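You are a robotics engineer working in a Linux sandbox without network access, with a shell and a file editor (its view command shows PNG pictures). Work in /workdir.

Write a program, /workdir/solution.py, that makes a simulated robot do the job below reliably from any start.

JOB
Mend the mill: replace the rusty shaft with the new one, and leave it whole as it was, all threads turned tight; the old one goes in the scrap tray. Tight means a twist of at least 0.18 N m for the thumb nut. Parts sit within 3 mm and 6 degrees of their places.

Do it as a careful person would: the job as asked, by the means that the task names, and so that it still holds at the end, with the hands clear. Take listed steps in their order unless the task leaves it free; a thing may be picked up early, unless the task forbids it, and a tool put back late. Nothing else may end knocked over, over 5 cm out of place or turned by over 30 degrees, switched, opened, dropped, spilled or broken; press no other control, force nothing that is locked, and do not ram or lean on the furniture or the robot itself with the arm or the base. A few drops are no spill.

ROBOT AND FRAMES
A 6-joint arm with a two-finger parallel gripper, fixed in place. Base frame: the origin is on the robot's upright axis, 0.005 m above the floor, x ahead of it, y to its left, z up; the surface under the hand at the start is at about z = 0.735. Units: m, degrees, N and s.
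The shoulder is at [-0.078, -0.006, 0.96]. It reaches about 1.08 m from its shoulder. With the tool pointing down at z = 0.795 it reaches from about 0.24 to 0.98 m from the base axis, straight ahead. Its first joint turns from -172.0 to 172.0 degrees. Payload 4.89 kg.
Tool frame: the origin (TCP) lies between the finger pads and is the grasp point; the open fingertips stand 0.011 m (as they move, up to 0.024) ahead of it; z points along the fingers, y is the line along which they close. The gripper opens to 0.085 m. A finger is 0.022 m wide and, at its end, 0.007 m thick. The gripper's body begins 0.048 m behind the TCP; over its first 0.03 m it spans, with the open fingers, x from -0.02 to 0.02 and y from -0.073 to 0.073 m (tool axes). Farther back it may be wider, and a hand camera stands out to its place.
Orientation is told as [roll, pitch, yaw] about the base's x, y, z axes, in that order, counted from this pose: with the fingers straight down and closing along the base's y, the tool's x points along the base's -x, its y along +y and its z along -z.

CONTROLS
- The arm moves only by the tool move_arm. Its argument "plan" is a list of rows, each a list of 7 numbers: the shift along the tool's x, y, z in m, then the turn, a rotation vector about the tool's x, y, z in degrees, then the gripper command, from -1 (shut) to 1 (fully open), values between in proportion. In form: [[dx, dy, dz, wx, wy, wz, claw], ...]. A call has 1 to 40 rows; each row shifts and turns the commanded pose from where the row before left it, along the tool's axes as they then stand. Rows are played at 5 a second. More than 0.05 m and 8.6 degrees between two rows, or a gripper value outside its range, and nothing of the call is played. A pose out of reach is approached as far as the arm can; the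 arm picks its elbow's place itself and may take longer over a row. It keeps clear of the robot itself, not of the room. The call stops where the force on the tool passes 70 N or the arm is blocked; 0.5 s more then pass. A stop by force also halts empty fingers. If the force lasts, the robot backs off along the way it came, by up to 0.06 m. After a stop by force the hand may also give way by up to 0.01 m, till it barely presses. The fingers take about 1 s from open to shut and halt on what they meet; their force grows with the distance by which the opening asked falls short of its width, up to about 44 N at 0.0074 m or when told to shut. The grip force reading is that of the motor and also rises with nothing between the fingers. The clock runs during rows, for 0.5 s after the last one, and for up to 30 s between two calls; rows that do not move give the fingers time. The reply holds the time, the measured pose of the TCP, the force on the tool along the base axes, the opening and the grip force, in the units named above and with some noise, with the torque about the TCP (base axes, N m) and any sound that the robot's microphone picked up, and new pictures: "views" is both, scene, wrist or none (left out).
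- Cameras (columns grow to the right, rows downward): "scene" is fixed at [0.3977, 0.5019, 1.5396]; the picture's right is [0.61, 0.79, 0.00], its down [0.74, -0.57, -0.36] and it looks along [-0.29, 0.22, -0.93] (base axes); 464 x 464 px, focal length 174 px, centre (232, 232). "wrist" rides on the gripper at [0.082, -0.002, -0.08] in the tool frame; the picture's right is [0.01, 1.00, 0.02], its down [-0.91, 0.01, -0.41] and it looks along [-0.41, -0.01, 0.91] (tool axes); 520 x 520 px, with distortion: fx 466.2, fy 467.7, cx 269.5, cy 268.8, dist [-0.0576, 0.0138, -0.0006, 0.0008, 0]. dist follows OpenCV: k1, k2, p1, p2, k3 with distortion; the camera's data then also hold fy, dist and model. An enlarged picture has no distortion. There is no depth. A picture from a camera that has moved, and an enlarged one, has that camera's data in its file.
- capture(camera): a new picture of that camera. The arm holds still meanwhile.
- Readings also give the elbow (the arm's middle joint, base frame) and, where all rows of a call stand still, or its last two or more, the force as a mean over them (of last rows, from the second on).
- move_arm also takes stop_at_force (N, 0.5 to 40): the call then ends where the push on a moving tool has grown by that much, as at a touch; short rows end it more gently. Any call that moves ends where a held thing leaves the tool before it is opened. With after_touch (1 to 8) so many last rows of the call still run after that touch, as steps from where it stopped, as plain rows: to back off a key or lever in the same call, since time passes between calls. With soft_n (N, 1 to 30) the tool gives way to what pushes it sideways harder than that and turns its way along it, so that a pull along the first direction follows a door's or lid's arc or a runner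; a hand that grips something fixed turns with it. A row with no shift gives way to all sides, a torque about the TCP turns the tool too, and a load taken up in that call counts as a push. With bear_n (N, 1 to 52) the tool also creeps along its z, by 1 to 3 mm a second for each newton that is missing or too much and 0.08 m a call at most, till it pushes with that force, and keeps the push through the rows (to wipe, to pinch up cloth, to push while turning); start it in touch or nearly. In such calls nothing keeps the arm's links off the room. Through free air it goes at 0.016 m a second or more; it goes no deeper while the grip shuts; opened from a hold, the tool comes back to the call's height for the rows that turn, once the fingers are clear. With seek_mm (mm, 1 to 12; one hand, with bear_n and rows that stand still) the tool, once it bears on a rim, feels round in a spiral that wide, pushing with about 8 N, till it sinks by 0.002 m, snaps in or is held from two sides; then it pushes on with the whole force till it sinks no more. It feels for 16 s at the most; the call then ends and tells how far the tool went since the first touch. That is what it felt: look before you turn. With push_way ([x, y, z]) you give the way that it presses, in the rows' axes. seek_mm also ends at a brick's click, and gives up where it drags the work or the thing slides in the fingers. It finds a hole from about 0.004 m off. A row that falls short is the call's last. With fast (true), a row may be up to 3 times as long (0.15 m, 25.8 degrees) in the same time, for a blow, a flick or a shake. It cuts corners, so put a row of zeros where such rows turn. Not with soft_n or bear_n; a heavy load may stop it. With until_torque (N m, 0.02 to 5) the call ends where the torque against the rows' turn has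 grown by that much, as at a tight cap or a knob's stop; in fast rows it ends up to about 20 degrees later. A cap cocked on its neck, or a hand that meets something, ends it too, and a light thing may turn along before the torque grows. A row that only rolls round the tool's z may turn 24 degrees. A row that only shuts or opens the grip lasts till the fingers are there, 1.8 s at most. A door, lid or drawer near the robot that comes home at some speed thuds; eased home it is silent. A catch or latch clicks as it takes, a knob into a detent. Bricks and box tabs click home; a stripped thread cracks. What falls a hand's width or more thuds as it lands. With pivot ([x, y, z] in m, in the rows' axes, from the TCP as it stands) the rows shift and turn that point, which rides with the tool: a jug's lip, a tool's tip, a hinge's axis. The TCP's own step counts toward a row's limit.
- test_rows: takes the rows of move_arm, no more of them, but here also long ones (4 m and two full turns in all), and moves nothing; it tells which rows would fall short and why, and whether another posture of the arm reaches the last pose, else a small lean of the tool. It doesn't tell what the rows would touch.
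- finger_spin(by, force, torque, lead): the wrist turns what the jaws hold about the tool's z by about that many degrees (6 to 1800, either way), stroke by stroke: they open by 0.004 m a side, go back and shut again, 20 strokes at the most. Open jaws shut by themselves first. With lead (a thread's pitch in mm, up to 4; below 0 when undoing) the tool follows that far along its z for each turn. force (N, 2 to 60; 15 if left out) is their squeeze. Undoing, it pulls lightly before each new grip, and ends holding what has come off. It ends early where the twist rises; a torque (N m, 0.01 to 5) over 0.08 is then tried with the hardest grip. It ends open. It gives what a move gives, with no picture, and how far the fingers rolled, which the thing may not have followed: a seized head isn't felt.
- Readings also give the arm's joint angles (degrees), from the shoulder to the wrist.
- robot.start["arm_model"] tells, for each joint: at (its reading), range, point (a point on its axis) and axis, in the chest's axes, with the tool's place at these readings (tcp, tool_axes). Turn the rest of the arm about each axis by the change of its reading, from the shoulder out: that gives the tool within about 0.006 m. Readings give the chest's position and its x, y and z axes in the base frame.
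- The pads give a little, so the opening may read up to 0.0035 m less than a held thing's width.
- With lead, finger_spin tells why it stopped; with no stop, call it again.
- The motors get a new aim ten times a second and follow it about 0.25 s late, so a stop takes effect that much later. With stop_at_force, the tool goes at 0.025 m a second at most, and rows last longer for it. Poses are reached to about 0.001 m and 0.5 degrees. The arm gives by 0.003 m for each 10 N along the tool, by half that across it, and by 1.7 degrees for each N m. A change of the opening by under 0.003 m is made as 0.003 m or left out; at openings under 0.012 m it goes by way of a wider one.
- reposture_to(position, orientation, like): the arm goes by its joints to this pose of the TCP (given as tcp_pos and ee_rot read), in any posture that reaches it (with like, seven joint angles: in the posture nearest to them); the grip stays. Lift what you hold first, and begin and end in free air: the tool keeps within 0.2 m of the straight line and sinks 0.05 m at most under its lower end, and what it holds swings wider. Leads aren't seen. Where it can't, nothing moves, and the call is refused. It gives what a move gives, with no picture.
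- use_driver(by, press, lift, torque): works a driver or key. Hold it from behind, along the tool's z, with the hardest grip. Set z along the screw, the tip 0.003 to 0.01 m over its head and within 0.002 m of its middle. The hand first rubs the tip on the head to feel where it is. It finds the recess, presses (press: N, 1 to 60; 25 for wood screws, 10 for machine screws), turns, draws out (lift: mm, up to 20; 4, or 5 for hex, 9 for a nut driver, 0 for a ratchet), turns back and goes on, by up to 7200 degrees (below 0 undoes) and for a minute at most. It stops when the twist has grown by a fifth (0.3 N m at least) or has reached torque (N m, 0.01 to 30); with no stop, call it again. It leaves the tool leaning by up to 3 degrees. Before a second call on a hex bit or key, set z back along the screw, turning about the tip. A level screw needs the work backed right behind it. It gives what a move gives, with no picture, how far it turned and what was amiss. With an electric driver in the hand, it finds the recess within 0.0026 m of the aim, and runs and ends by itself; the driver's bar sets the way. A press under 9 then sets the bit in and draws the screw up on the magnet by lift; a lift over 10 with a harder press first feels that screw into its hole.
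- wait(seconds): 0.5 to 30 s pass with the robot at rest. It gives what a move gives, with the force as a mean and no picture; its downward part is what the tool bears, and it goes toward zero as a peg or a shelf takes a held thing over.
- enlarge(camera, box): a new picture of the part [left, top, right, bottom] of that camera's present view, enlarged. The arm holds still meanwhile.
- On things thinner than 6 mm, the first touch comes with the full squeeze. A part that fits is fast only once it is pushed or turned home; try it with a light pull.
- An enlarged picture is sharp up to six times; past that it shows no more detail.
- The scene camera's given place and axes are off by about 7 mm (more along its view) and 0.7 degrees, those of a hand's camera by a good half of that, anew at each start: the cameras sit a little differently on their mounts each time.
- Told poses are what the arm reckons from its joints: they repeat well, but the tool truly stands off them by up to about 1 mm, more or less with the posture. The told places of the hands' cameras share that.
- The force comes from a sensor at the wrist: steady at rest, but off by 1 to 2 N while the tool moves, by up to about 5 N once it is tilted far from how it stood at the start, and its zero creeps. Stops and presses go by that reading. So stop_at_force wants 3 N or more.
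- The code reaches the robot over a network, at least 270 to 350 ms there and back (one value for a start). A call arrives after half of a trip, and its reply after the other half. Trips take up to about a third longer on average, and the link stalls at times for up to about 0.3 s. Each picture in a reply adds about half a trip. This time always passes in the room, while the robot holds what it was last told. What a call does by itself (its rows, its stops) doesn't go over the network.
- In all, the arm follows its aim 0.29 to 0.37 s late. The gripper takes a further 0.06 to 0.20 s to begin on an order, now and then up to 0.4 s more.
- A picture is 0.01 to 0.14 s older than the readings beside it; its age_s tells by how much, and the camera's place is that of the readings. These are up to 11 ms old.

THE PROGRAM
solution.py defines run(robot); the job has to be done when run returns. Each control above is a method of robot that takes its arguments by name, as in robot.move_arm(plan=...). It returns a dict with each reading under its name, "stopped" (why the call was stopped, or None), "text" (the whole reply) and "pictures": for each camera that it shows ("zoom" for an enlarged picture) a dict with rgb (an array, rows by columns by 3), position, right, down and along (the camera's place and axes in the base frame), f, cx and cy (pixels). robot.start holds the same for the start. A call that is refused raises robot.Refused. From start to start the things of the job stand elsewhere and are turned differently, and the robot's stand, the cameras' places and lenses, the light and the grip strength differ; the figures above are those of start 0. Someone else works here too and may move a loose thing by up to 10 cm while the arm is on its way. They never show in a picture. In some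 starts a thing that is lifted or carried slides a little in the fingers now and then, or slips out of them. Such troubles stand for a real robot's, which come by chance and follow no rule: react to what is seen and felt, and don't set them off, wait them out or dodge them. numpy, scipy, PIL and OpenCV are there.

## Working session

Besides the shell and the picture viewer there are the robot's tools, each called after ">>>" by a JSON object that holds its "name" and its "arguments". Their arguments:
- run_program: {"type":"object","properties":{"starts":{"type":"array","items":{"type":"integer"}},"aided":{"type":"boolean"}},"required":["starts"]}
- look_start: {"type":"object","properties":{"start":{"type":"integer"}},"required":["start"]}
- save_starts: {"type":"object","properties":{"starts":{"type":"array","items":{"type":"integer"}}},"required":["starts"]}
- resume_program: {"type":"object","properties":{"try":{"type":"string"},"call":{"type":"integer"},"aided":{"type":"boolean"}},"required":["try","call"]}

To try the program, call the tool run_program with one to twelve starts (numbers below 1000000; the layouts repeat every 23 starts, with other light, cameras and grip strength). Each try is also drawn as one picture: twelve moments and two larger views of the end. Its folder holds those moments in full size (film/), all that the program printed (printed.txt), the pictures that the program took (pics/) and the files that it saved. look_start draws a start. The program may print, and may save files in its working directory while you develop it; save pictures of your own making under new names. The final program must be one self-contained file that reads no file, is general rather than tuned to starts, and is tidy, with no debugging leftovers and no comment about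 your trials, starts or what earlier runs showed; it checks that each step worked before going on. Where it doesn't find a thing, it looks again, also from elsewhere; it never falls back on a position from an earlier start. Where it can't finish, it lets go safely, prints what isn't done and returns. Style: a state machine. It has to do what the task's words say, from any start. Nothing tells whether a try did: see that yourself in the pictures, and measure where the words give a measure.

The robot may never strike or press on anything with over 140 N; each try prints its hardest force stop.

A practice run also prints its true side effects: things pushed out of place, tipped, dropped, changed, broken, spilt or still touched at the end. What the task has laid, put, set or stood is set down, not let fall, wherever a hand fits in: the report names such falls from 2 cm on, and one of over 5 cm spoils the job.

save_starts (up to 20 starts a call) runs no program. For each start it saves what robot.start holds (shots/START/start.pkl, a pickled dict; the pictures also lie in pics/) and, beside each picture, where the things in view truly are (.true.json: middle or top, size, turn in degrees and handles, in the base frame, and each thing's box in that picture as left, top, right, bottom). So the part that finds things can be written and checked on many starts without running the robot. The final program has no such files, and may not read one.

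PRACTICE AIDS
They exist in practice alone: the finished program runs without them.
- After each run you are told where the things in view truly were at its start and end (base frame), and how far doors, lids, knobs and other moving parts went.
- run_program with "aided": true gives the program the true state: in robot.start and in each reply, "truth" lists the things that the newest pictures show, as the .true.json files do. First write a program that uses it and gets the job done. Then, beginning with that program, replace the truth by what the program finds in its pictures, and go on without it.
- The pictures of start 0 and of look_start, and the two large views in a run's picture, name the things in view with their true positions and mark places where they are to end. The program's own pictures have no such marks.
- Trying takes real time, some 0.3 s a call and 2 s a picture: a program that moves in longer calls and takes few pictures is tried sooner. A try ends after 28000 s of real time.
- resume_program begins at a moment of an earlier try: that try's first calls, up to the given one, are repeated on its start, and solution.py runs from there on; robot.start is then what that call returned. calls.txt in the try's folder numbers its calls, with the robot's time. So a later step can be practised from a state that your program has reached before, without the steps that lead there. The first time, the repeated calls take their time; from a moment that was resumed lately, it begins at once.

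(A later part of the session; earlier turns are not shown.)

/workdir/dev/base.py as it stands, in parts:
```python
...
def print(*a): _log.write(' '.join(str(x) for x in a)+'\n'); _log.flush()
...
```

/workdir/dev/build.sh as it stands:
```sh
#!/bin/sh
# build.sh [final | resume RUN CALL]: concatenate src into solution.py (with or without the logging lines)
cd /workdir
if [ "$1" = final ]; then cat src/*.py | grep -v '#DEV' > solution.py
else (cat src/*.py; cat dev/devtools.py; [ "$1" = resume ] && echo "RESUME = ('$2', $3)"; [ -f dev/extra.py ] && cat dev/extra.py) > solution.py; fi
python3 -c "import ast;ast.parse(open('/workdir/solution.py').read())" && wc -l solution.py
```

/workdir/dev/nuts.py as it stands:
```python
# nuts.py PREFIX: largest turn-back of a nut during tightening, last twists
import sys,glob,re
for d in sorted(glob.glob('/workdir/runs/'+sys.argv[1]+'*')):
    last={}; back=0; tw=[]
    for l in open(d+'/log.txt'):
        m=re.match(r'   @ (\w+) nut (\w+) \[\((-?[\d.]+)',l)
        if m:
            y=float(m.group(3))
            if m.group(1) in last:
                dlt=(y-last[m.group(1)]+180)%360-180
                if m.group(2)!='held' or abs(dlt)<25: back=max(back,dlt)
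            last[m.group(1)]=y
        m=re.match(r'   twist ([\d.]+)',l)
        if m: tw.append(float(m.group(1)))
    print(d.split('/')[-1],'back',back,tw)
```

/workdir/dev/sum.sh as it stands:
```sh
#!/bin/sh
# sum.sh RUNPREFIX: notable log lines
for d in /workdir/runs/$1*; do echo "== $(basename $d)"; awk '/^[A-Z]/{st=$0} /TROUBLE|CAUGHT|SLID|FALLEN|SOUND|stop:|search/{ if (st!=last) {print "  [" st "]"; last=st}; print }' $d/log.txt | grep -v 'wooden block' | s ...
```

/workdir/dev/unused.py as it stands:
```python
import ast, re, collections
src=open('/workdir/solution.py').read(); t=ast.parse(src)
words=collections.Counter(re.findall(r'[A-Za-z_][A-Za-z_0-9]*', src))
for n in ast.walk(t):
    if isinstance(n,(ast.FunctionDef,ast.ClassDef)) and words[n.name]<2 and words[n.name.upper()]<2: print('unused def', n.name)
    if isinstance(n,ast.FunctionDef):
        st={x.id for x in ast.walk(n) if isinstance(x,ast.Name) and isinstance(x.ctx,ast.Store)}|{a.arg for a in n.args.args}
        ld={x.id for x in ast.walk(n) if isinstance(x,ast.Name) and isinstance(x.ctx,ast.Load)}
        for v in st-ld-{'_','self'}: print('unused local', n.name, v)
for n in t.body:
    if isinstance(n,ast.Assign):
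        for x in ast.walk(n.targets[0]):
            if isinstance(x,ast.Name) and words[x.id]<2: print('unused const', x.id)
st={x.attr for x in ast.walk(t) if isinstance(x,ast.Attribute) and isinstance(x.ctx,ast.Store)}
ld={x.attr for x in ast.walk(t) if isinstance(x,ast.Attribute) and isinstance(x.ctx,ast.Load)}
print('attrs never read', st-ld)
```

>>> {"name": "run_program", "arguments": {"starts": [219,220,221,222,223,224,225,226,334,336,338,340], "aided": true}}

```text
start 219: the program ran to its end; ended at 1527 s after 597 calls; force stops 0; side effects: none; picture: runs/042_start219/film.png
truly, at the start (base frame, m): new shaft middle [0.66, 0.736, 0.796], turned 156.0 degrees; ring burr middle [0.541, 0.692, 0.823], turned -51.0 degrees; brass hopper middle [0.541, 0.692, 0.85], turned -51.0 degrees; bridge bar middle [0.541, 0.692, 0.878], turned -51.0 degrees; mill crank middle [0.565, 0.662, 0.923], turned -51.0 degrees; rusty shaft middle [0.541, 0.692, 0.859], turned -51.0 degrees; scrap tray top [0.739, 0.405, 0.741], turned -43.0 degrees
truly, at the end (base frame, m): new shaft middle [0.542, 0.692, 0.859], turned 129.0 degrees; ring burr middle [0.541, 0.692, 0.823], turned -51.0 degrees; brass hopper middle [0.541, 0.692, 0.85], turned -51.0 degrees; bridge bar middle [0.542, 0.692, 0.878], turned -51.0 degrees; spacer collar middle [0.541, 0.692, 0.892], turned -51.0 degrees; mill crank middle [0.565, 0.662, 0.922], turned -51.0 degrees; thumb nut middle [0.506, 0.736, 0.889], turned 88.0 degrees; thumb nut middle [0.576, 0.649, 0.889], turned 29.0 degrees; rusty shaft middle [0.738, 0.404, 0.753], turned -133.0 degrees; scrap tray top [0.739, 0.405, 0.741], turned -43.0 degrees; scrap tray middle [0.739, 0.405, 0.754],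 turned -43.0 degrees; wooden block middle [0.744, 0.628, 0.772], turned 45.0 degrees
The mill is mended and the rusty shaft lies in the scrap tray.

start 220: the program ran to its end; ended at 1423 s after 590 calls; force stops 0; side effects: none; picture: runs/042_start220/film.png
truly, at the start (base frame, m): new shaft middle [0.367, 0.702, 0.8], turned 6.0 degrees; ring burr middle [0.309, 0.636, 0.826], turned -44.0 degrees; brass hopper middle [0.309, 0.636, 0.852], turned -44.0 degrees; bridge bar middle [0.309, 0.636, 0.879], turned -44.0 degrees; spacer collar middle [0.309, 0.635, 0.893], turned -44.0 degrees; mill crank middle [0.336, 0.61, 0.921], turned -44.0 degrees; thumb nut middle [0.271, 0.673, 0.89], turned 103.0 degrees; thumb nut middle [0.347, 0.599, 0.891], turned 166.0 degrees; rusty shaft middle [0.309, 0.635, 0.86], turned -44.0 degrees; scrap tray top [0.517, 0.392, 0.747], turned -34.0 degrees; grounds box middle [0.3, 0.626, 0.777], turned -44.0 degrees; wooden block middle [0.464, 0.565, 0.758], turned -31.0 degrees; scrap tray middle [0.517, 0.392, 0.76], turned -34.0 degrees
truly, at the end (base frame, m): new shaft middle [0.309, 0.635, 0.86], turned 45.0 degrees; ring burr middle [0.309, 0.636, 0.826], turned -44.0 degrees; brass hopper middle [0.309, 0.636, 0.852], turned -44.0 degrees; bridge bar middle [0.31, 0.636, 0.879], turned -45.0 degrees; spacer collar middle [0.31, 0.635, 0.892], turned -45.0 degrees; mill crank middle [0.336, 0.609, 0.921], turned -45.0 degrees; thumb nut middle [0.271, 0.673, 0.889], turned 66.0 degrees; thumb nut middle [0.347, 0.599, 0.889], turned -152.0 degrees; rusty shaft middle [0.517, 0.391, 0.76], turned -124.0 degrees; scrap tray top [0.517, 0.392, 0.747], turned -34.0 degrees; scrap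 tray middle [0.517, 0.392, 0.76], turned -34.0 degrees; wooden block middle [0.464, 0.565, 0.758], turned -31.0 degrees
The mill is mended and the rusty shaft lies in the scrap tray.

start 221: the program ran to its end; ended at 1281 s after 476 calls; force stops 0; side effects: none; picture: runs/042_start221/film.png
truly, at the start (base frame, m): new shaft middle [0.593, 0.546, 0.803], turned -161.0 degrees; brass hopper middle [0.462, 0.582, 0.854], turned -50.0 degrees; bridge bar middle [0.462, 0.582, 0.881], turned -50.0 degrees; mill crank middle [0.486, 0.554, 0.924], turned -50.0 degrees; thumb nut middle [0.428, 0.623, 0.892], turned -50.0 degrees; scrap tray top [0.624, 0.31, 0.75], turned -46.0 degrees; scrap tray middle [0.624, 0.31, 0.764], turned -46.0 degrees
truly, at the end (base frame, m): new shaft middle [0.463, 0.581, 0.863], turned -140.0 degrees; ring burr middle [0.462, 0.582, 0.828], turned -46.0 degrees; brass hopper middle [0.462, 0.582, 0.854], turned -51.0 degrees; bridge bar middle [0.463, 0.581, 0.881], turned -51.0 degrees; spacer collar middle [0.463, 0.581, 0.894], turned -48.0 degrees; mill crank middle [0.486, 0.553, 0.923], turned -50.0 degrees; thumb nut middle [0.428, 0.623, 0.892], turned -165.0 degrees; thumb nut middle [0.496, 0.541, 0.892], turned -122.0 degrees; rusty shaft middle [0.623, 0.308, 0.762], turned -137.0 degrees; scrap tray top [0.624, 0.31, 0.75], turned -46.0 degrees; scrap tray middle [0.624, 0.31, 0.764], turned -46.0 degrees; wooden block middle [0.653, 0.449, 0.779], turned -37.0 degrees
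seat: the part left the fingers
The mill is mended and the rusty shaft lies in the scrap tray.

start 222: the program ran to its end; ended at 1652 s after 565 calls; force stops 0; side effects: none; picture: runs/042_start222/film.png
truly, at the start (base frame, m): new shaft middle [0.626, 0.661, 0.806], turned -23.0 degrees; ring burr middle [0.449, 0.701, 0.833], turned -42.0 degrees; brass hopper middle [0.449, 0.701, 0.859], turned -42.0 degrees; bridge bar middle [0.449, 0.701, 0.886], turned -42.0 degrees; mill crank middle [0.476, 0.676, 0.93], turned -42.0 degrees; thumb nut middle [0.409, 0.737, 0.897], turned -42.0 degrees; scrap tray top [0.655, 0.421, 0.752], turned -30.0 degrees
truly, at the end (base frame, m): new shaft middle [0.449, 0.701, 0.868], turned -43.0 degrees; ring burr middle [0.449, 0.701, 0.833], turned -43.0 degrees; brass hopper middle [0.449, 0.701, 0.859], turned -44.0 degrees; bridge bar middle [0.449, 0.701, 0.886], turned -42.0 degrees; spacer collar middle [0.45, 0.701, 0.9], turned -43.0 degrees; mill crank middle [0.478, 0.675, 0.93], turned -43.0 degrees; thumb nut middle [0.409, 0.737, 0.897], turned -87.0 degrees; thumb nut middle [0.489, 0.664, 0.897], turned 42.0 degrees; rusty shaft middle [0.656, 0.422, 0.764], turned -120.0 degrees; scrap tray top [0.655, 0.421, 0.752], turned -30.0 degrees; scrap tray middle [0.655, 0.421, 0.765], turned -30.0 degrees; wooden block middle [0.712, 0.611, 0.763], turned 3.0 degrees
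seat: the part left the fingers
seat: the part left the fingers
The mill is mended and the rusty shaft lies in the scrap tray.

start 223: the program ran to its end; ended at 1286 s after 499 calls; force stops 0; side effects: none; picture: runs/042_start223/film.png
truly, at the start (base frame, m): new shaft middle [0.6, 0.604, 0.804], turned -128.0 degrees; ring burr middle [0.421, 0.584, 0.83], turned -45.0 degrees; brass hopper middle [0.421, 0.584, 0.857], turned -45.0 degrees; bridge bar middle [0.421, 0.584, 0.884], turned -45.0 degrees; spacer collar middle [0.421, 0.583, 0.898], turned -45.0 degrees; mill crank middle [0.448, 0.557, 0.927], turned -45.0 degrees; thumb nut middle [0.382, 0.622, 0.896], turned 75.0 degrees; thumb nut middle [0.459, 0.546, 0.896], turned 178.0 degrees; rusty shaft middle [0.421, 0.583, 0.865], turned -45.0 degrees; scrap tray top [0.633, 0.301, 0.75], turned -65.0 degrees; grounds box middle [0.411, 0.574, 0.78], turned -45.0 degrees
truly, at the end (base frame, m): new shaft middle [0.422, 0.583, 0.865], turned -135.0 degrees; ring burr middle [0.42, 0.584, 0.83], turned -45.0 degrees; brass hopper middle [0.421, 0.584, 0.857], turned -45.0 degrees; bridge bar middle [0.422, 0.584, 0.884], turned -45.0 degrees; spacer collar middle [0.422, 0.583, 0.897], turned -48.0 degrees; mill crank middle [0.448, 0.557, 0.927], turned -45.0 degrees; thumb nut middle [0.382, 0.622, 0.894], turned -91.0 degrees; thumb nut middle [0.459, 0.546, 0.894], turned 31.0 degrees; rusty shaft middle [0.634, 0.302, 0.762], turned 26.0 degrees; scrap tray top [0.633, 0.301, 0.75], turned -65.0 degrees; scrap tray middle [0.633, 0.301, 0.763], turned -65.0 degrees; wooden block middle [0.553, 0.441, 0.761], turned -31.0 degrees
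The mill is mended and the rusty shaft lies in the scrap tray.

start 224: the program ran to its end; ended at 1391 s after 558 calls; force stops 0; side effects: none; picture: runs/042_start224/film.png
truly, at the start (base frame, m): new shaft middle [0.664, 0.62, 0.804], turned 113.0 degrees; ring burr middle [0.424, 0.711, 0.83], turned -48.0 degrees; brass hopper middle [0.423, 0.711, 0.856], turned -48.0 degrees; bridge bar middle [0.423, 0.711, 0.883], turned -48.0 degrees; spacer collar middle [0.423, 0.711, 0.897], turned -48.0 degrees; mill crank middle [0.448, 0.684, 0.926], turned -48.0 degrees; thumb nut middle [0.388, 0.751, 0.893], turned -48.0 degrees; thumb nut middle [0.459, 0.671, 0.895], turned 153.0 degrees; rusty shaft middle [0.423, 0.711, 0.864], turned -48.0 degrees; scrap tray top [0.629, 0.426, 0.751], turned -32.0 degrees
truly, at the end (base frame, m): new shaft middle [0.424, 0.711, 0.864], turned 132.0 degrees; ring burr middle [0.423, 0.712, 0.83], turned -48.0 degrees; brass hopper middle [0.423, 0.712, 0.856], turned -48.0 degrees; bridge bar middle [0.423, 0.711, 0.883], turned -49.0 degrees; spacer collar middle [0.424, 0.711, 0.896], turned -47.0 degrees; mill crank middle [0.448, 0.684, 0.926], turned -48.0 degrees; thumb nut middle [0.388, 0.751, 0.893], turned -48.0 degrees; thumb nut middle [0.459, 0.671, 0.893], turned -70.0 degrees; rusty shaft middle [0.628, 0.426, 0.764], turned -123.0 degrees; scrap tray top [0.629, 0.426, 0.751], turned -32.0 degrees; scrap tray middle [0.629, 0.426, 0.766], turned -32.0 degrees; wooden block middle [0.547, 0.618, 0.762], turned -58.0 degrees
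The mill is mended and the rusty shaft lies in the scrap tray.

start 225: the program ran to its end; ended at 1611 s after 639 calls; force stops 0; side effects: none; picture: runs/042_start225/film.png
truly, at the start (base frame, m): new shaft middle [0.503, 0.53, 0.802], turned 70.0 degrees; ring burr middle [0.369, 0.575, 0.829], turned -46.0 degrees; brass hopper middle [0.369, 0.575, 0.855], turned -46.0 degrees; bridge bar middle [0.369, 0.575, 0.882], turned -46.0 degrees; mill crank middle [0.395, 0.548, 0.926], turned -46.0 degrees; thumb nut middle [0.407, 0.536, 0.894], turned 123.0 degrees; rusty shaft middle [0.369, 0.575, 0.863], turned -46.0 degrees; scrap tray top [0.58, 0.32, 0.749], turned -65.0 degrees
truly, at the end (base frame, m): new shaft middle [0.37, 0.575, 0.863], turned 44.0 degrees; ring burr middle [0.369, 0.575, 0.829], turned -49.0 degrees; brass hopper middle [0.369, 0.576, 0.855], turned -47.0 degrees; bridge bar middle [0.37, 0.575, 0.882], turned -46.0 degrees; spacer collar middle [0.371, 0.574, 0.896], turned -70.0 degrees; mill crank middle [0.396, 0.548, 0.925], turned -46.0 degrees; thumb nut middle [0.332, 0.614, 0.893], turned -142.0 degrees; thumb nut middle [0.407, 0.536, 0.893], turned 84.0 degrees; rusty shaft middle [0.578, 0.319, 0.761], turned 25.0 degrees; scrap tray top [0.58, 0.32, 0.749], turned -65.0 degrees; scrap tray middle [0.58, 0.32, 0.763], turned -65.0 degrees; wooden block middle [0.572, 0.476, 0.759], turned -58.0 degrees
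lift: the part left the fingers
The mill is mended and the rusty shaft lies in the scrap tray.

start 226: the program ran to its end; ended at 1311 s after 509 calls; force stops 0; side effects: none; picture: runs/042_start226/film.png
truly, at the start (base frame, m): new shaft middle [0.395, 0.848, 0.802], turned 29.0 degrees; ring burr middle [0.344, 0.743, 0.828], turned -43.0 degrees; brass hopper middle [0.344, 0.743, 0.854], turned -43.0 degrees; bridge bar middle [0.345, 0.743, 0.88], turned -43.0 degrees; spacer collar middle [0.345, 0.743, 0.894], turned -43.0 degrees; mill crank middle [0.372, 0.718, 0.922], turned -43.0 degrees; thumb nut middle [0.306, 0.779, 0.891], turned -41.0 degrees; thumb nut middle [0.383, 0.707, 0.892], turned -100.0 degrees; rusty shaft middle [0.345, 0.743, 0.862], turned -43.0 degrees; scrap tray top [0.547, 0.487, 0.75], turned -46.0 degrees; scrap tray middle [0.547, 0.487, 0.763], turned -46.0 degrees
truly, at the end (base frame, m): new shaft middle [0.345, 0.743, 0.862], turned 47.0 degrees; ring burr middle [0.345, 0.743, 0.828], turned -43.0 degrees; brass hopper middle [0.345, 0.743, 0.854], turned -44.0 degrees; bridge bar middle [0.345, 0.744, 0.88], turned -43.0 degrees; spacer collar middle [0.345, 0.743, 0.893], turned -43.0 degrees; mill crank middle [0.371, 0.719, 0.922], turned -43.0 degrees; thumb nut middle [0.306, 0.779, 0.891], turned -152.0 degrees; thumb nut middle [0.383, 0.707, 0.89], turned 61.0 degrees; rusty shaft middle [0.549, 0.489, 0.762], turned 44.0 degrees; scrap tray top [0.547, 0.487, 0.75], turned -46.0 degrees; scrap tray middle [0.547, 0.487, 0.763], turned -46.0 degrees; wooden block middle [0.516, 0.689, 0.76], turned -3.0 degrees
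The mill is mended and the rusty shaft lies in the scrap tray.

start 334: the program ran to its end; ended at 1756 s after 641 calls; force stops 0; side effects: none; picture: runs/042_start334/film.png
truly, at the start (base frame, m): new shaft middle [0.66, 0.736, 0.796], turned 156.0 degrees; brass hopper middle [0.541, 0.692, 0.85], turned -51.0 degrees; bridge bar middle [0.541, 0.692, 0.878], turned -51.0 degrees; mill crank middle [0.565, 0.662, 0.923], turned -51.0 degrees; scrap tray top [0.739, 0.405, 0.741], turned -43.0 degrees
truly, at the end (base frame, m): new shaft middle [0.542, 0.692, 0.859], turned 129.0 degrees; ring burr middle [0.541, 0.692, 0.823], turned -53.0 degrees; brass hopper middle [0.541, 0.692, 0.85], turned -51.0 degrees; bridge bar middle [0.542, 0.692, 0.878], turned -51.0 degrees; spacer collar middle [0.542, 0.692, 0.892], turned -50.0 degrees; mill crank middle [0.565, 0.662, 0.923], turned -51.0 degrees; thumb nut middle [0.506, 0.736, 0.889], turned 83.0 degrees; thumb nut middle [0.576, 0.649, 0.889], turned -70.0 degrees; rusty shaft middle [0.738, 0.404, 0.753], turned -133.0 degrees; scrap tray top [0.739, 0.405, 0.741], turned -43.0 degrees; scrap tray middle [0.739, 0.405, 0.754], turned -43.0 degrees; wooden block middle [0.744, 0.628, 0.772], turned 45.0 degrees
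seat: the part left the fingers
lift: the part left the fingers
The mill is mended and the rusty shaft lies in the scrap tray.

start 336: the program ran to its end; ended at 1278 s after 467 calls; force stops 0; side effects: none; picture: runs/042_start336/film.png
truly, at the start (base frame, m): new shaft middle [0.593, 0.546, 0.803], turned -161.0 degrees; brass hopper middle [0.462, 0.582, 0.854], turned -50.0 degrees; bridge bar middle [0.462, 0.582, 0.881], turned -50.0 degrees; mill crank middle [0.486, 0.554, 0.924], turned -50.0 degrees; scrap tray top [0.624, 0.31, 0.75], turned -46.0 degrees
truly, at the end (base frame, m): new shaft middle [0.463, 0.581, 0.863], turned -141.0 degrees; ring burr middle [0.462, 0.581, 0.828], turned -51.0 degrees; brass hopper middle [0.462, 0.581, 0.854], turned -50.0 degrees; bridge bar middle [0.462, 0.581, 0.881], turned -50.0 degrees; spacer collar middle [0.463, 0.581, 0.894], turned -49.0 degrees; thumb nut middle [0.428, 0.623, 0.891], turned 144.0 degrees; thumb nut middle [0.496, 0.541, 0.892], turned -110.0 degrees; rusty shaft middle [0.622, 0.309, 0.762], turned -136.0 degrees; scrap tray top [0.624, 0.31, 0.75], turned -46.0 degrees; scrap tray middle [0.624, 0.31, 0.764], turned -46.0 degrees; wooden block middle [0.653, 0.449, 0.779], turned -37.0 degrees; grounds box middle [0.452, 0.573, 0.779], turned -50.0 degrees
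The mill is mended and the rusty shaft lies in the scrap tray.

start 338: the program ran to its end; ended at 1352 s after 500 calls; force stops 0; side effects: none; picture: runs/042_start338/film.png
truly, at the start (base frame, m): new shaft middle [0.6, 0.604, 0.804], turned -128.0 degrees; ring burr middle [0.421, 0.584, 0.83], turned -45.0 degrees; brass hopper middle [0.421, 0.584, 0.857], turned -45.0 degrees; bridge bar middle [0.421, 0.584, 0.884], turned -45.0 degrees; mill crank middle [0.448, 0.557, 0.927], turned -45.0 degrees; thumb nut middle [0.382, 0.622, 0.896], turned 75.0 degrees; thumb nut middle [0.459, 0.546, 0.896], turned 178.0 degrees; scrap tray top [0.633, 0.301, 0.75], turned -65.0 degrees; grounds box middle [0.411, 0.575, 0.78], turned -45.0 degrees
truly, at the end (base frame, m): new shaft middle [0.421, 0.584, 0.865], turned -135.0 degrees; ring burr middle [0.421, 0.583, 0.83], turned -45.0 degrees; brass hopper middle [0.421, 0.584, 0.857], turned -46.0 degrees; bridge bar middle [0.421, 0.584, 0.884], turned -45.0 degrees; spacer collar middle [0.421, 0.583, 0.897], turned -45.0 degrees; mill crank middle [0.447, 0.558, 0.927], turned -45.0 degrees; thumb nut middle [0.382, 0.622, 0.894], turned -111.0 degrees; thumb nut middle [0.459, 0.546, 0.894], turned 66.0 degrees; rusty shaft middle [0.634, 0.301, 0.762], turned 25.0 degrees; scrap tray top [0.633, 0.301, 0.75], turned -65.0 degrees; scrap tray middle [0.633, 0.301, 0.763], turned -65.0 degrees; wooden block middle [0.553, 0.442, 0.761], turned -31.0 degrees
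The mill is mended and the rusty shaft lies in the scrap tray.

start 340: the program ran to its end; ended at 1504 s after 628 calls; force stops 0; side effects: none; picture: runs/042_start340/film.png
truly, at the start (base frame, m): new shaft middle [0.503, 0.53, 0.802], turned 70.0 degrees; ring burr middle [0.369, 0.575, 0.829], turned -46.0 degrees; brass hopper middle [0.369, 0.575, 0.855], turned -46.0 degrees; bridge bar middle [0.369, 0.575, 0.882], turned -46.0 degrees; spacer collar middle [0.369, 0.575, 0.896], turned -46.0 degrees; mill crank middle [0.395, 0.548, 0.926], turned -46.0 degrees; thumb nut middle [0.332, 0.614, 0.893], turned -46.0 degrees; thumb nut middle [0.407, 0.536, 0.894], turned 123.0 degrees; rusty shaft middle [0.369, 0.575, 0.863], turned -46.0 degrees; scrap tray top [0.58, 0.32, 0.749], turned -65.0 degrees; grounds box middle [0.36, 0.566, 0.778], turned -46.0 degrees
truly, at the end (base frame, m): new shaft middle [0.37, 0.575, 0.863], turned 45.0 degrees; ring burr middle [0.369, 0.575, 0.829], turned -46.0 degrees; brass hopper middle [0.369, 0.576, 0.855], turned -45.0 degrees; bridge bar middle [0.37, 0.575, 0.882], turned -46.0 degrees; spacer collar middle [0.37, 0.575, 0.896], turned -46.0 degrees; mill crank middle [0.396, 0.549, 0.925], turned -45.0 degrees; thumb nut middle [0.332, 0.614, 0.893], turned -94.0 degrees; thumb nut middle [0.407, 0.536, 0.893], turned -15.0 degrees; rusty shaft middle [0.581, 0.323, 0.761], turned 25.0 degrees; scrap tray top [0.58, 0.32, 0.749], turned -65.0 degrees; scrap tray middle [0.58, 0.32, 0.763], turned -65.0 degrees; wooden block middle [0.572, 0.476, 0.759], turned -58.0 degrees
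The mill is mended and the rusty shaft lies in the scrap tray.
```

```bash
cd /workdir; tail -12 runs/042_start336/log.txt | cut -c1-150; python3 dev/nuts.py 042; dev/sum.sh 042 120 | grep -E "==|TROUBLE|FALLEN|CAUGHT|^  \[(LIFT|SEAT|PARK)" | tr '\n' ' ' | sed 's/==/\n==/g; s/  */ /g' | cut -c1-700
```

```text
   sits left nut 198 0.47 [-0.2 0.5 -1.0] [0.6 -0.1 -0.0]
      T thumb nut true-est(mill axes) [-0.6, 0.7, -0.6] yaw 144 -50.2 tilt 0 0 [0.885, 0.898]
   sits right nut 101 0.31 [-0.2 0.2 -0.7] [1.3 -0.4 0.0]
      T thumb nut true-est(mill axes) [-0.5, 0.4, 0.4] yaw -110 -50.2 tilt 0 0 [0.885, 0.898]
   sits collar 81 0.29 [0.6 0.2 -0.1] [0.0 0.3 0.0]
      T spacer collar true-est(mill axes) [0.9, 0.7, -0.3] yaw -49 -50.2 tilt 1 0 [0.885, 0.904]
   sits crank 297 0.36 [0.8 0.1 -0.3] [-0.6 -0.3 -0.7]
      T mill crank true-est(mill axes) [0.6, 0.4, 0.6] yaw -51 -50.2 tilt 2 2.8 [0.9, 0.946]
   tray still there 118 [-0.1 -0.0 0.0]
   confirm rusty shaft 137 [0.5829 0.3495 0.7682] 98 dark False
      T rusty shaft true-est(mill axes) [0.0, 0.3, 1.2] yaw -136 -136.3 tilt 98 97.5 [0.736, 0.787]
WITHDRAW crank t 1272 call 466
042_start219 back 0 [0.31, 0.37, 0.3, 0.35]
042_start220 back 0 [0.31, 0.45, 0.33, 0.34]
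042_start221 back 0 [0.31, 0.35, 0.37, 0.37]
042_start222 back 0 [0.36, 0.32, 0.35, 0.44]
042_start223 back 0 [0.39, 0.32, 0.41, 0.43]
042_start224 back 0 [0.36, 0.32, 0.38, 0.33]
042_start225 back 0 [0.36, 0.38, 0.36, 0.47]
042_start226 back 0 [0.34, 0.32, 0.33, 0.34]
042_start334 back 1.0 [0.32, 0.32, 0.42, 0.38]
042_start336 back 0 [0.33, 0.31, 0.37, 0.3]
042_start338 back 0 [0.31, 0.31, 0.33, 0.33]
042_start340 back 0 [0.38, 0.31, 0.41, 0.31]

== 042_start219 [SEAT crank t 1468 call 581] 
== 042_start220 [PARK bridge bar t 371.8 call 112] 
== 042_start221 [SEAT ring burr t 581.9 call 178] [SEAT right nut t 833.5 call 256] !! TROUBLE Trouble('the part left the fingers') FALLEN thumb nut mill frame [-54.0, 0.0, 146.0] tilt 0 tool [90.0, -42.0, 200.0] FALLEN thumb nut mill frame [114.0, -75.0, 7.0] tilt 0 tool [90.0, -42.0, 200.0] 
== 042_start222 [SEAT hopper t 630 call 193] [SEAT crank t 1186 call 438] !! TROUBLE Trouble('the part left the fingers') FALLEN mill crank mill frame [-30.0, -162.0, 12.0] tilt 86 tool [-2.0, -146.0, 148.0] [SEAT crank t 1454 call 511] !! TROUBLE Trouble('the part left the fingers') FALLEN mill crank mill frame [-3.0, -138.0, 12.0] tilt 86 tool [-3.0, -99.0, 187.0] [SEAT crank t 1578 call 546] CAUGHT 6.8 
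== 042_start223 
== 042_start224 [SEAT right nut t 847.3 call 260] CAUGHT 8.9 
== 042_start225 [LIFT ring burr t 482.8 call 141] !! TROUBLE Trouble('the part left the fingers') FALLEN ring burr mill frame [1.0, -1.0, 84.0] tilt 0 tool [-0.0, -7.0, 123.0] [PARK ring burr t 539 call 158] [SEAT bridge bar t 803.1 call 237] CAUGHT 23.4 
== 042_start226 [LIFT crank t 78.4 call 13] [SEAT right nut t 823.1 call 251] CAUGHT 8.7 
== 042_start334 [PARK ring burr t 466.9 call 136] [SEAT left nut t 770 call 228] !! TROUBLE Trouble('the part left the fingers') FALLEN thumb nut mill frame [-102.0, -48.0, 7.0] tilt 0 tool [-71.0, -17.0, 211.0] [LIFT left nut t 847.2 call 244] [PARK left nut t 852.5 call 247] [LIFT left nut t 943.1 call 272] [PARK left nut t 948.4 call 275] [LIFT left nut t 997.3 call 286] !! TROUBLE Trouble('the part left the fingers') FALLEN thumb nut mill frame [-79.0, -206.0, 12.0] tilt 88 tool [-99.0, -192.0, 41.0] FALLEN thumb nut mill frame [163.0, -132.0, 7.0] tilt 0 tool [-99.0, -192.0, 41.0] [SEAT right nut t 1204 call 345] CAUGHT 9.7 
== 042_start336 [SEAT crank t 1220 call 451] 
== 042_start338 
== 042_start340 [SEAT right nut t 903.8 call 275] CAUGHT 9.4 
```

View /workdir/runs/042_start336/film.png

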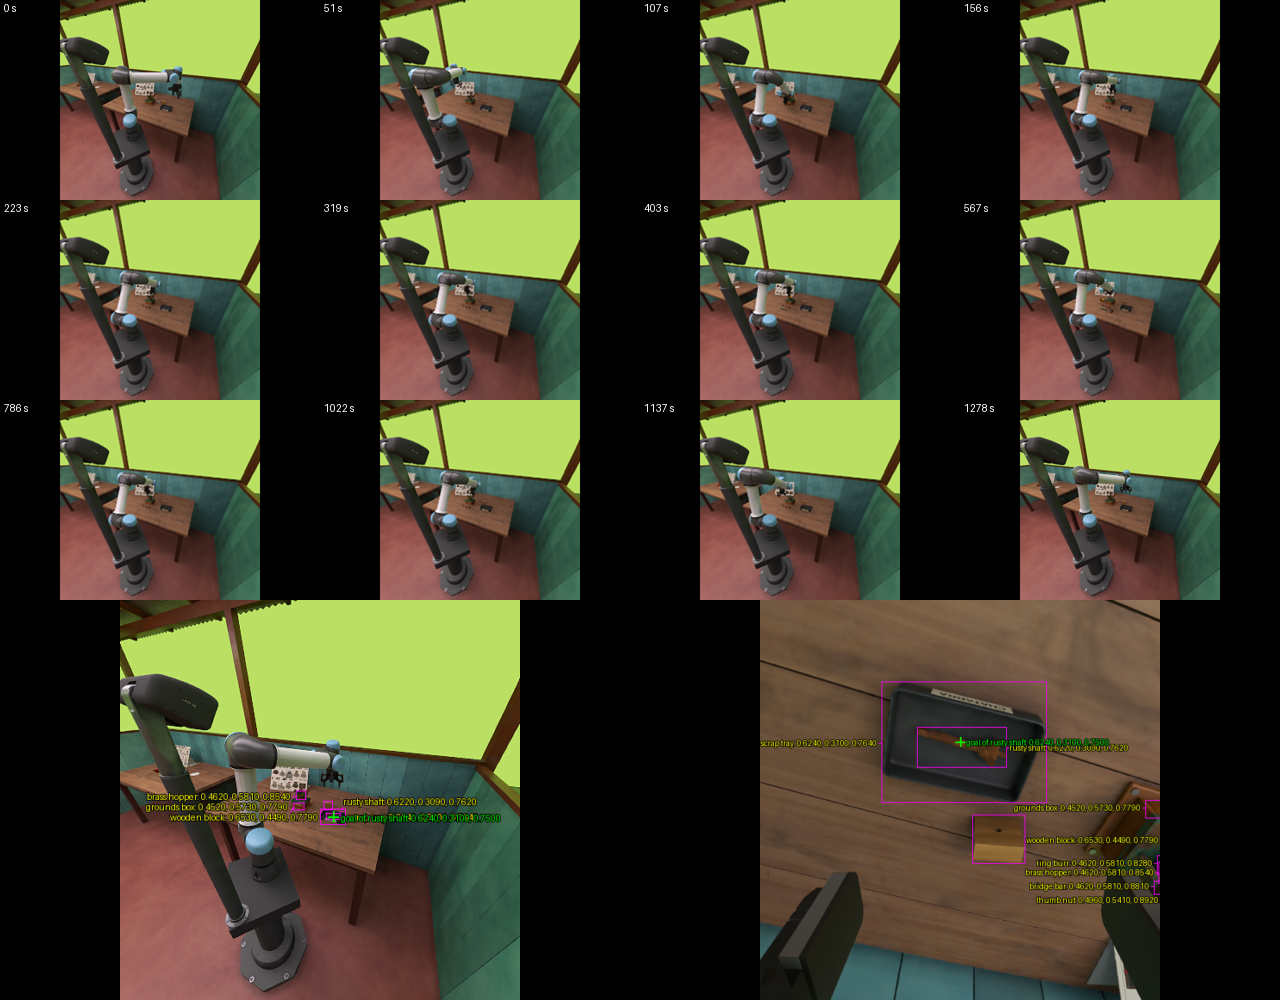

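```bash
cd /workdir; ls dev/extra.py 2>/dev/null; dev/build.sh final && python3 dev/unused.py; grep -n -E "log\(|truth|show\(|open\(|pickle|DEV|finger_spin|start [0-9]|trial|earlier|TODO|debug" solution.py; awk 'length>110' solution.py | wc -l; sed -n 1,30p solution.py; cp solution.py dev/versions/v043.py; rm -rf dev/versions/src043; cp -r src dev/versions/src043; python3 -B -c "import solution; print('imports ok')"; sed -n '/def draw_up/,/# ending/p;/def recover/,/def give_up/p' solution.py
```

```text
1975 solution.py
unused local edges eye
attrs never read set()
426:        self.tone = np.log(cv2.GaussianBlur(self.rgb.astype(np.float32), (0, 0), 0.7) + 20)
495:            odds.append(edge * np.log(0.7 / usual) + (1 - edge) * np.log(0.3 / (1 - usual)))
0
"""Mend the mill: take it apart, change the shaft, and build it up again.

Things are found by fitting outline models to the wrist camera's pictures. Poses are 4 x 4
matrices in the base frame (metres); the models are drawn in millimetres and scaled to the mill
that is seen.
"""
import itertools
from collections import Counter
from enum import Enum, auto
from functools import cached_property
from typing import NamedTuple

import cv2
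import numpy as np
from scipy import ndimage
from scipy.spatial.transform import Rotation

MM = 0.001
UP = np.array([0.0, 0.0, 1.0])


# ---------------------------------------------------------------------------------- geometry

def shift(x=0.0, y=0.0, z=0.0):
    pose = np.eye(4)
    pose[:3, 3] = x, y, z
    return pose


def turn(x=0.0, y=0.0, z=0.0):
imports ok
    def draw_up(self, angle):
        """Turns the nut on by an angle at most; tells whether it came to bear the full twist.

        It goes step by step, since the wrist swings back after a stop and would take the nut along.
        """
        arm = self.arm
        zero = arm.reply["torque"][2]
        self.regrip_nut(-angle / 2)
        for _ in range(int(angle / NOTCH)):
            arm.roll(NOTCH).play()
            if arm.reply["torque"][2] - zero > TIGHT:
                return True
        return False

    def tighten(self):
        """Brings the nuts down in turn, so that the bar stays level, until neither gives."""
        nuts = self.nuts()
        self.attempt("tighten the nuts", 4)
        lead = (self.nut_gap(nuts[0]) - self.nut_gap(nuts[1])) / (PITCH * MM) * 360
        angle, firm = min(abs(lead) + 70, STROKE), 0
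        for nut in (nuts if lead > 0 else nuts[::-1]) * 12:
            self.to_nut(nut)
            firm = firm + 1 if self.draw_up(angle) else 0
            angle = 140
            self.leave_nut()
            if firm == 4:
                self.tight = True
                return State.CHOOSE
        raise Trouble("the nuts do not come tight")

    # ending
    def recover(self):
        """Backs off. A part still held is put down; a lost one will be looked for.

        Fingers that don't hold the part open first, as they may have shut on something else.
        """
        arm, part = self.arm, self.part
        self.attempt("get over its troubles", 25)
        arm.halt()
        if arm.held_width:
            self.shunned.append(arm.pose)
            arm.line(arm.within_reach(shift(z=0.03) @ arm.aim), 0.005).play(stop_at_force=25)
            return State.SCRAP if self.goal is State.SCRAP else State.PARK
        if part and part.place is Place.HAND:
            part.pose, part.place = between(part.pose, arm.pose @ self.grip, 0.7), Place.UNKNOWN
        if arm.claw == -1:
            arm.jaws(arm.width + 0.008).pause(1)
        arm.line(arm.within_reach(shift(z=0.04) @ arm.aim), 0.01).play()
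        return State.CHOOSE

    def give_up(self):
```

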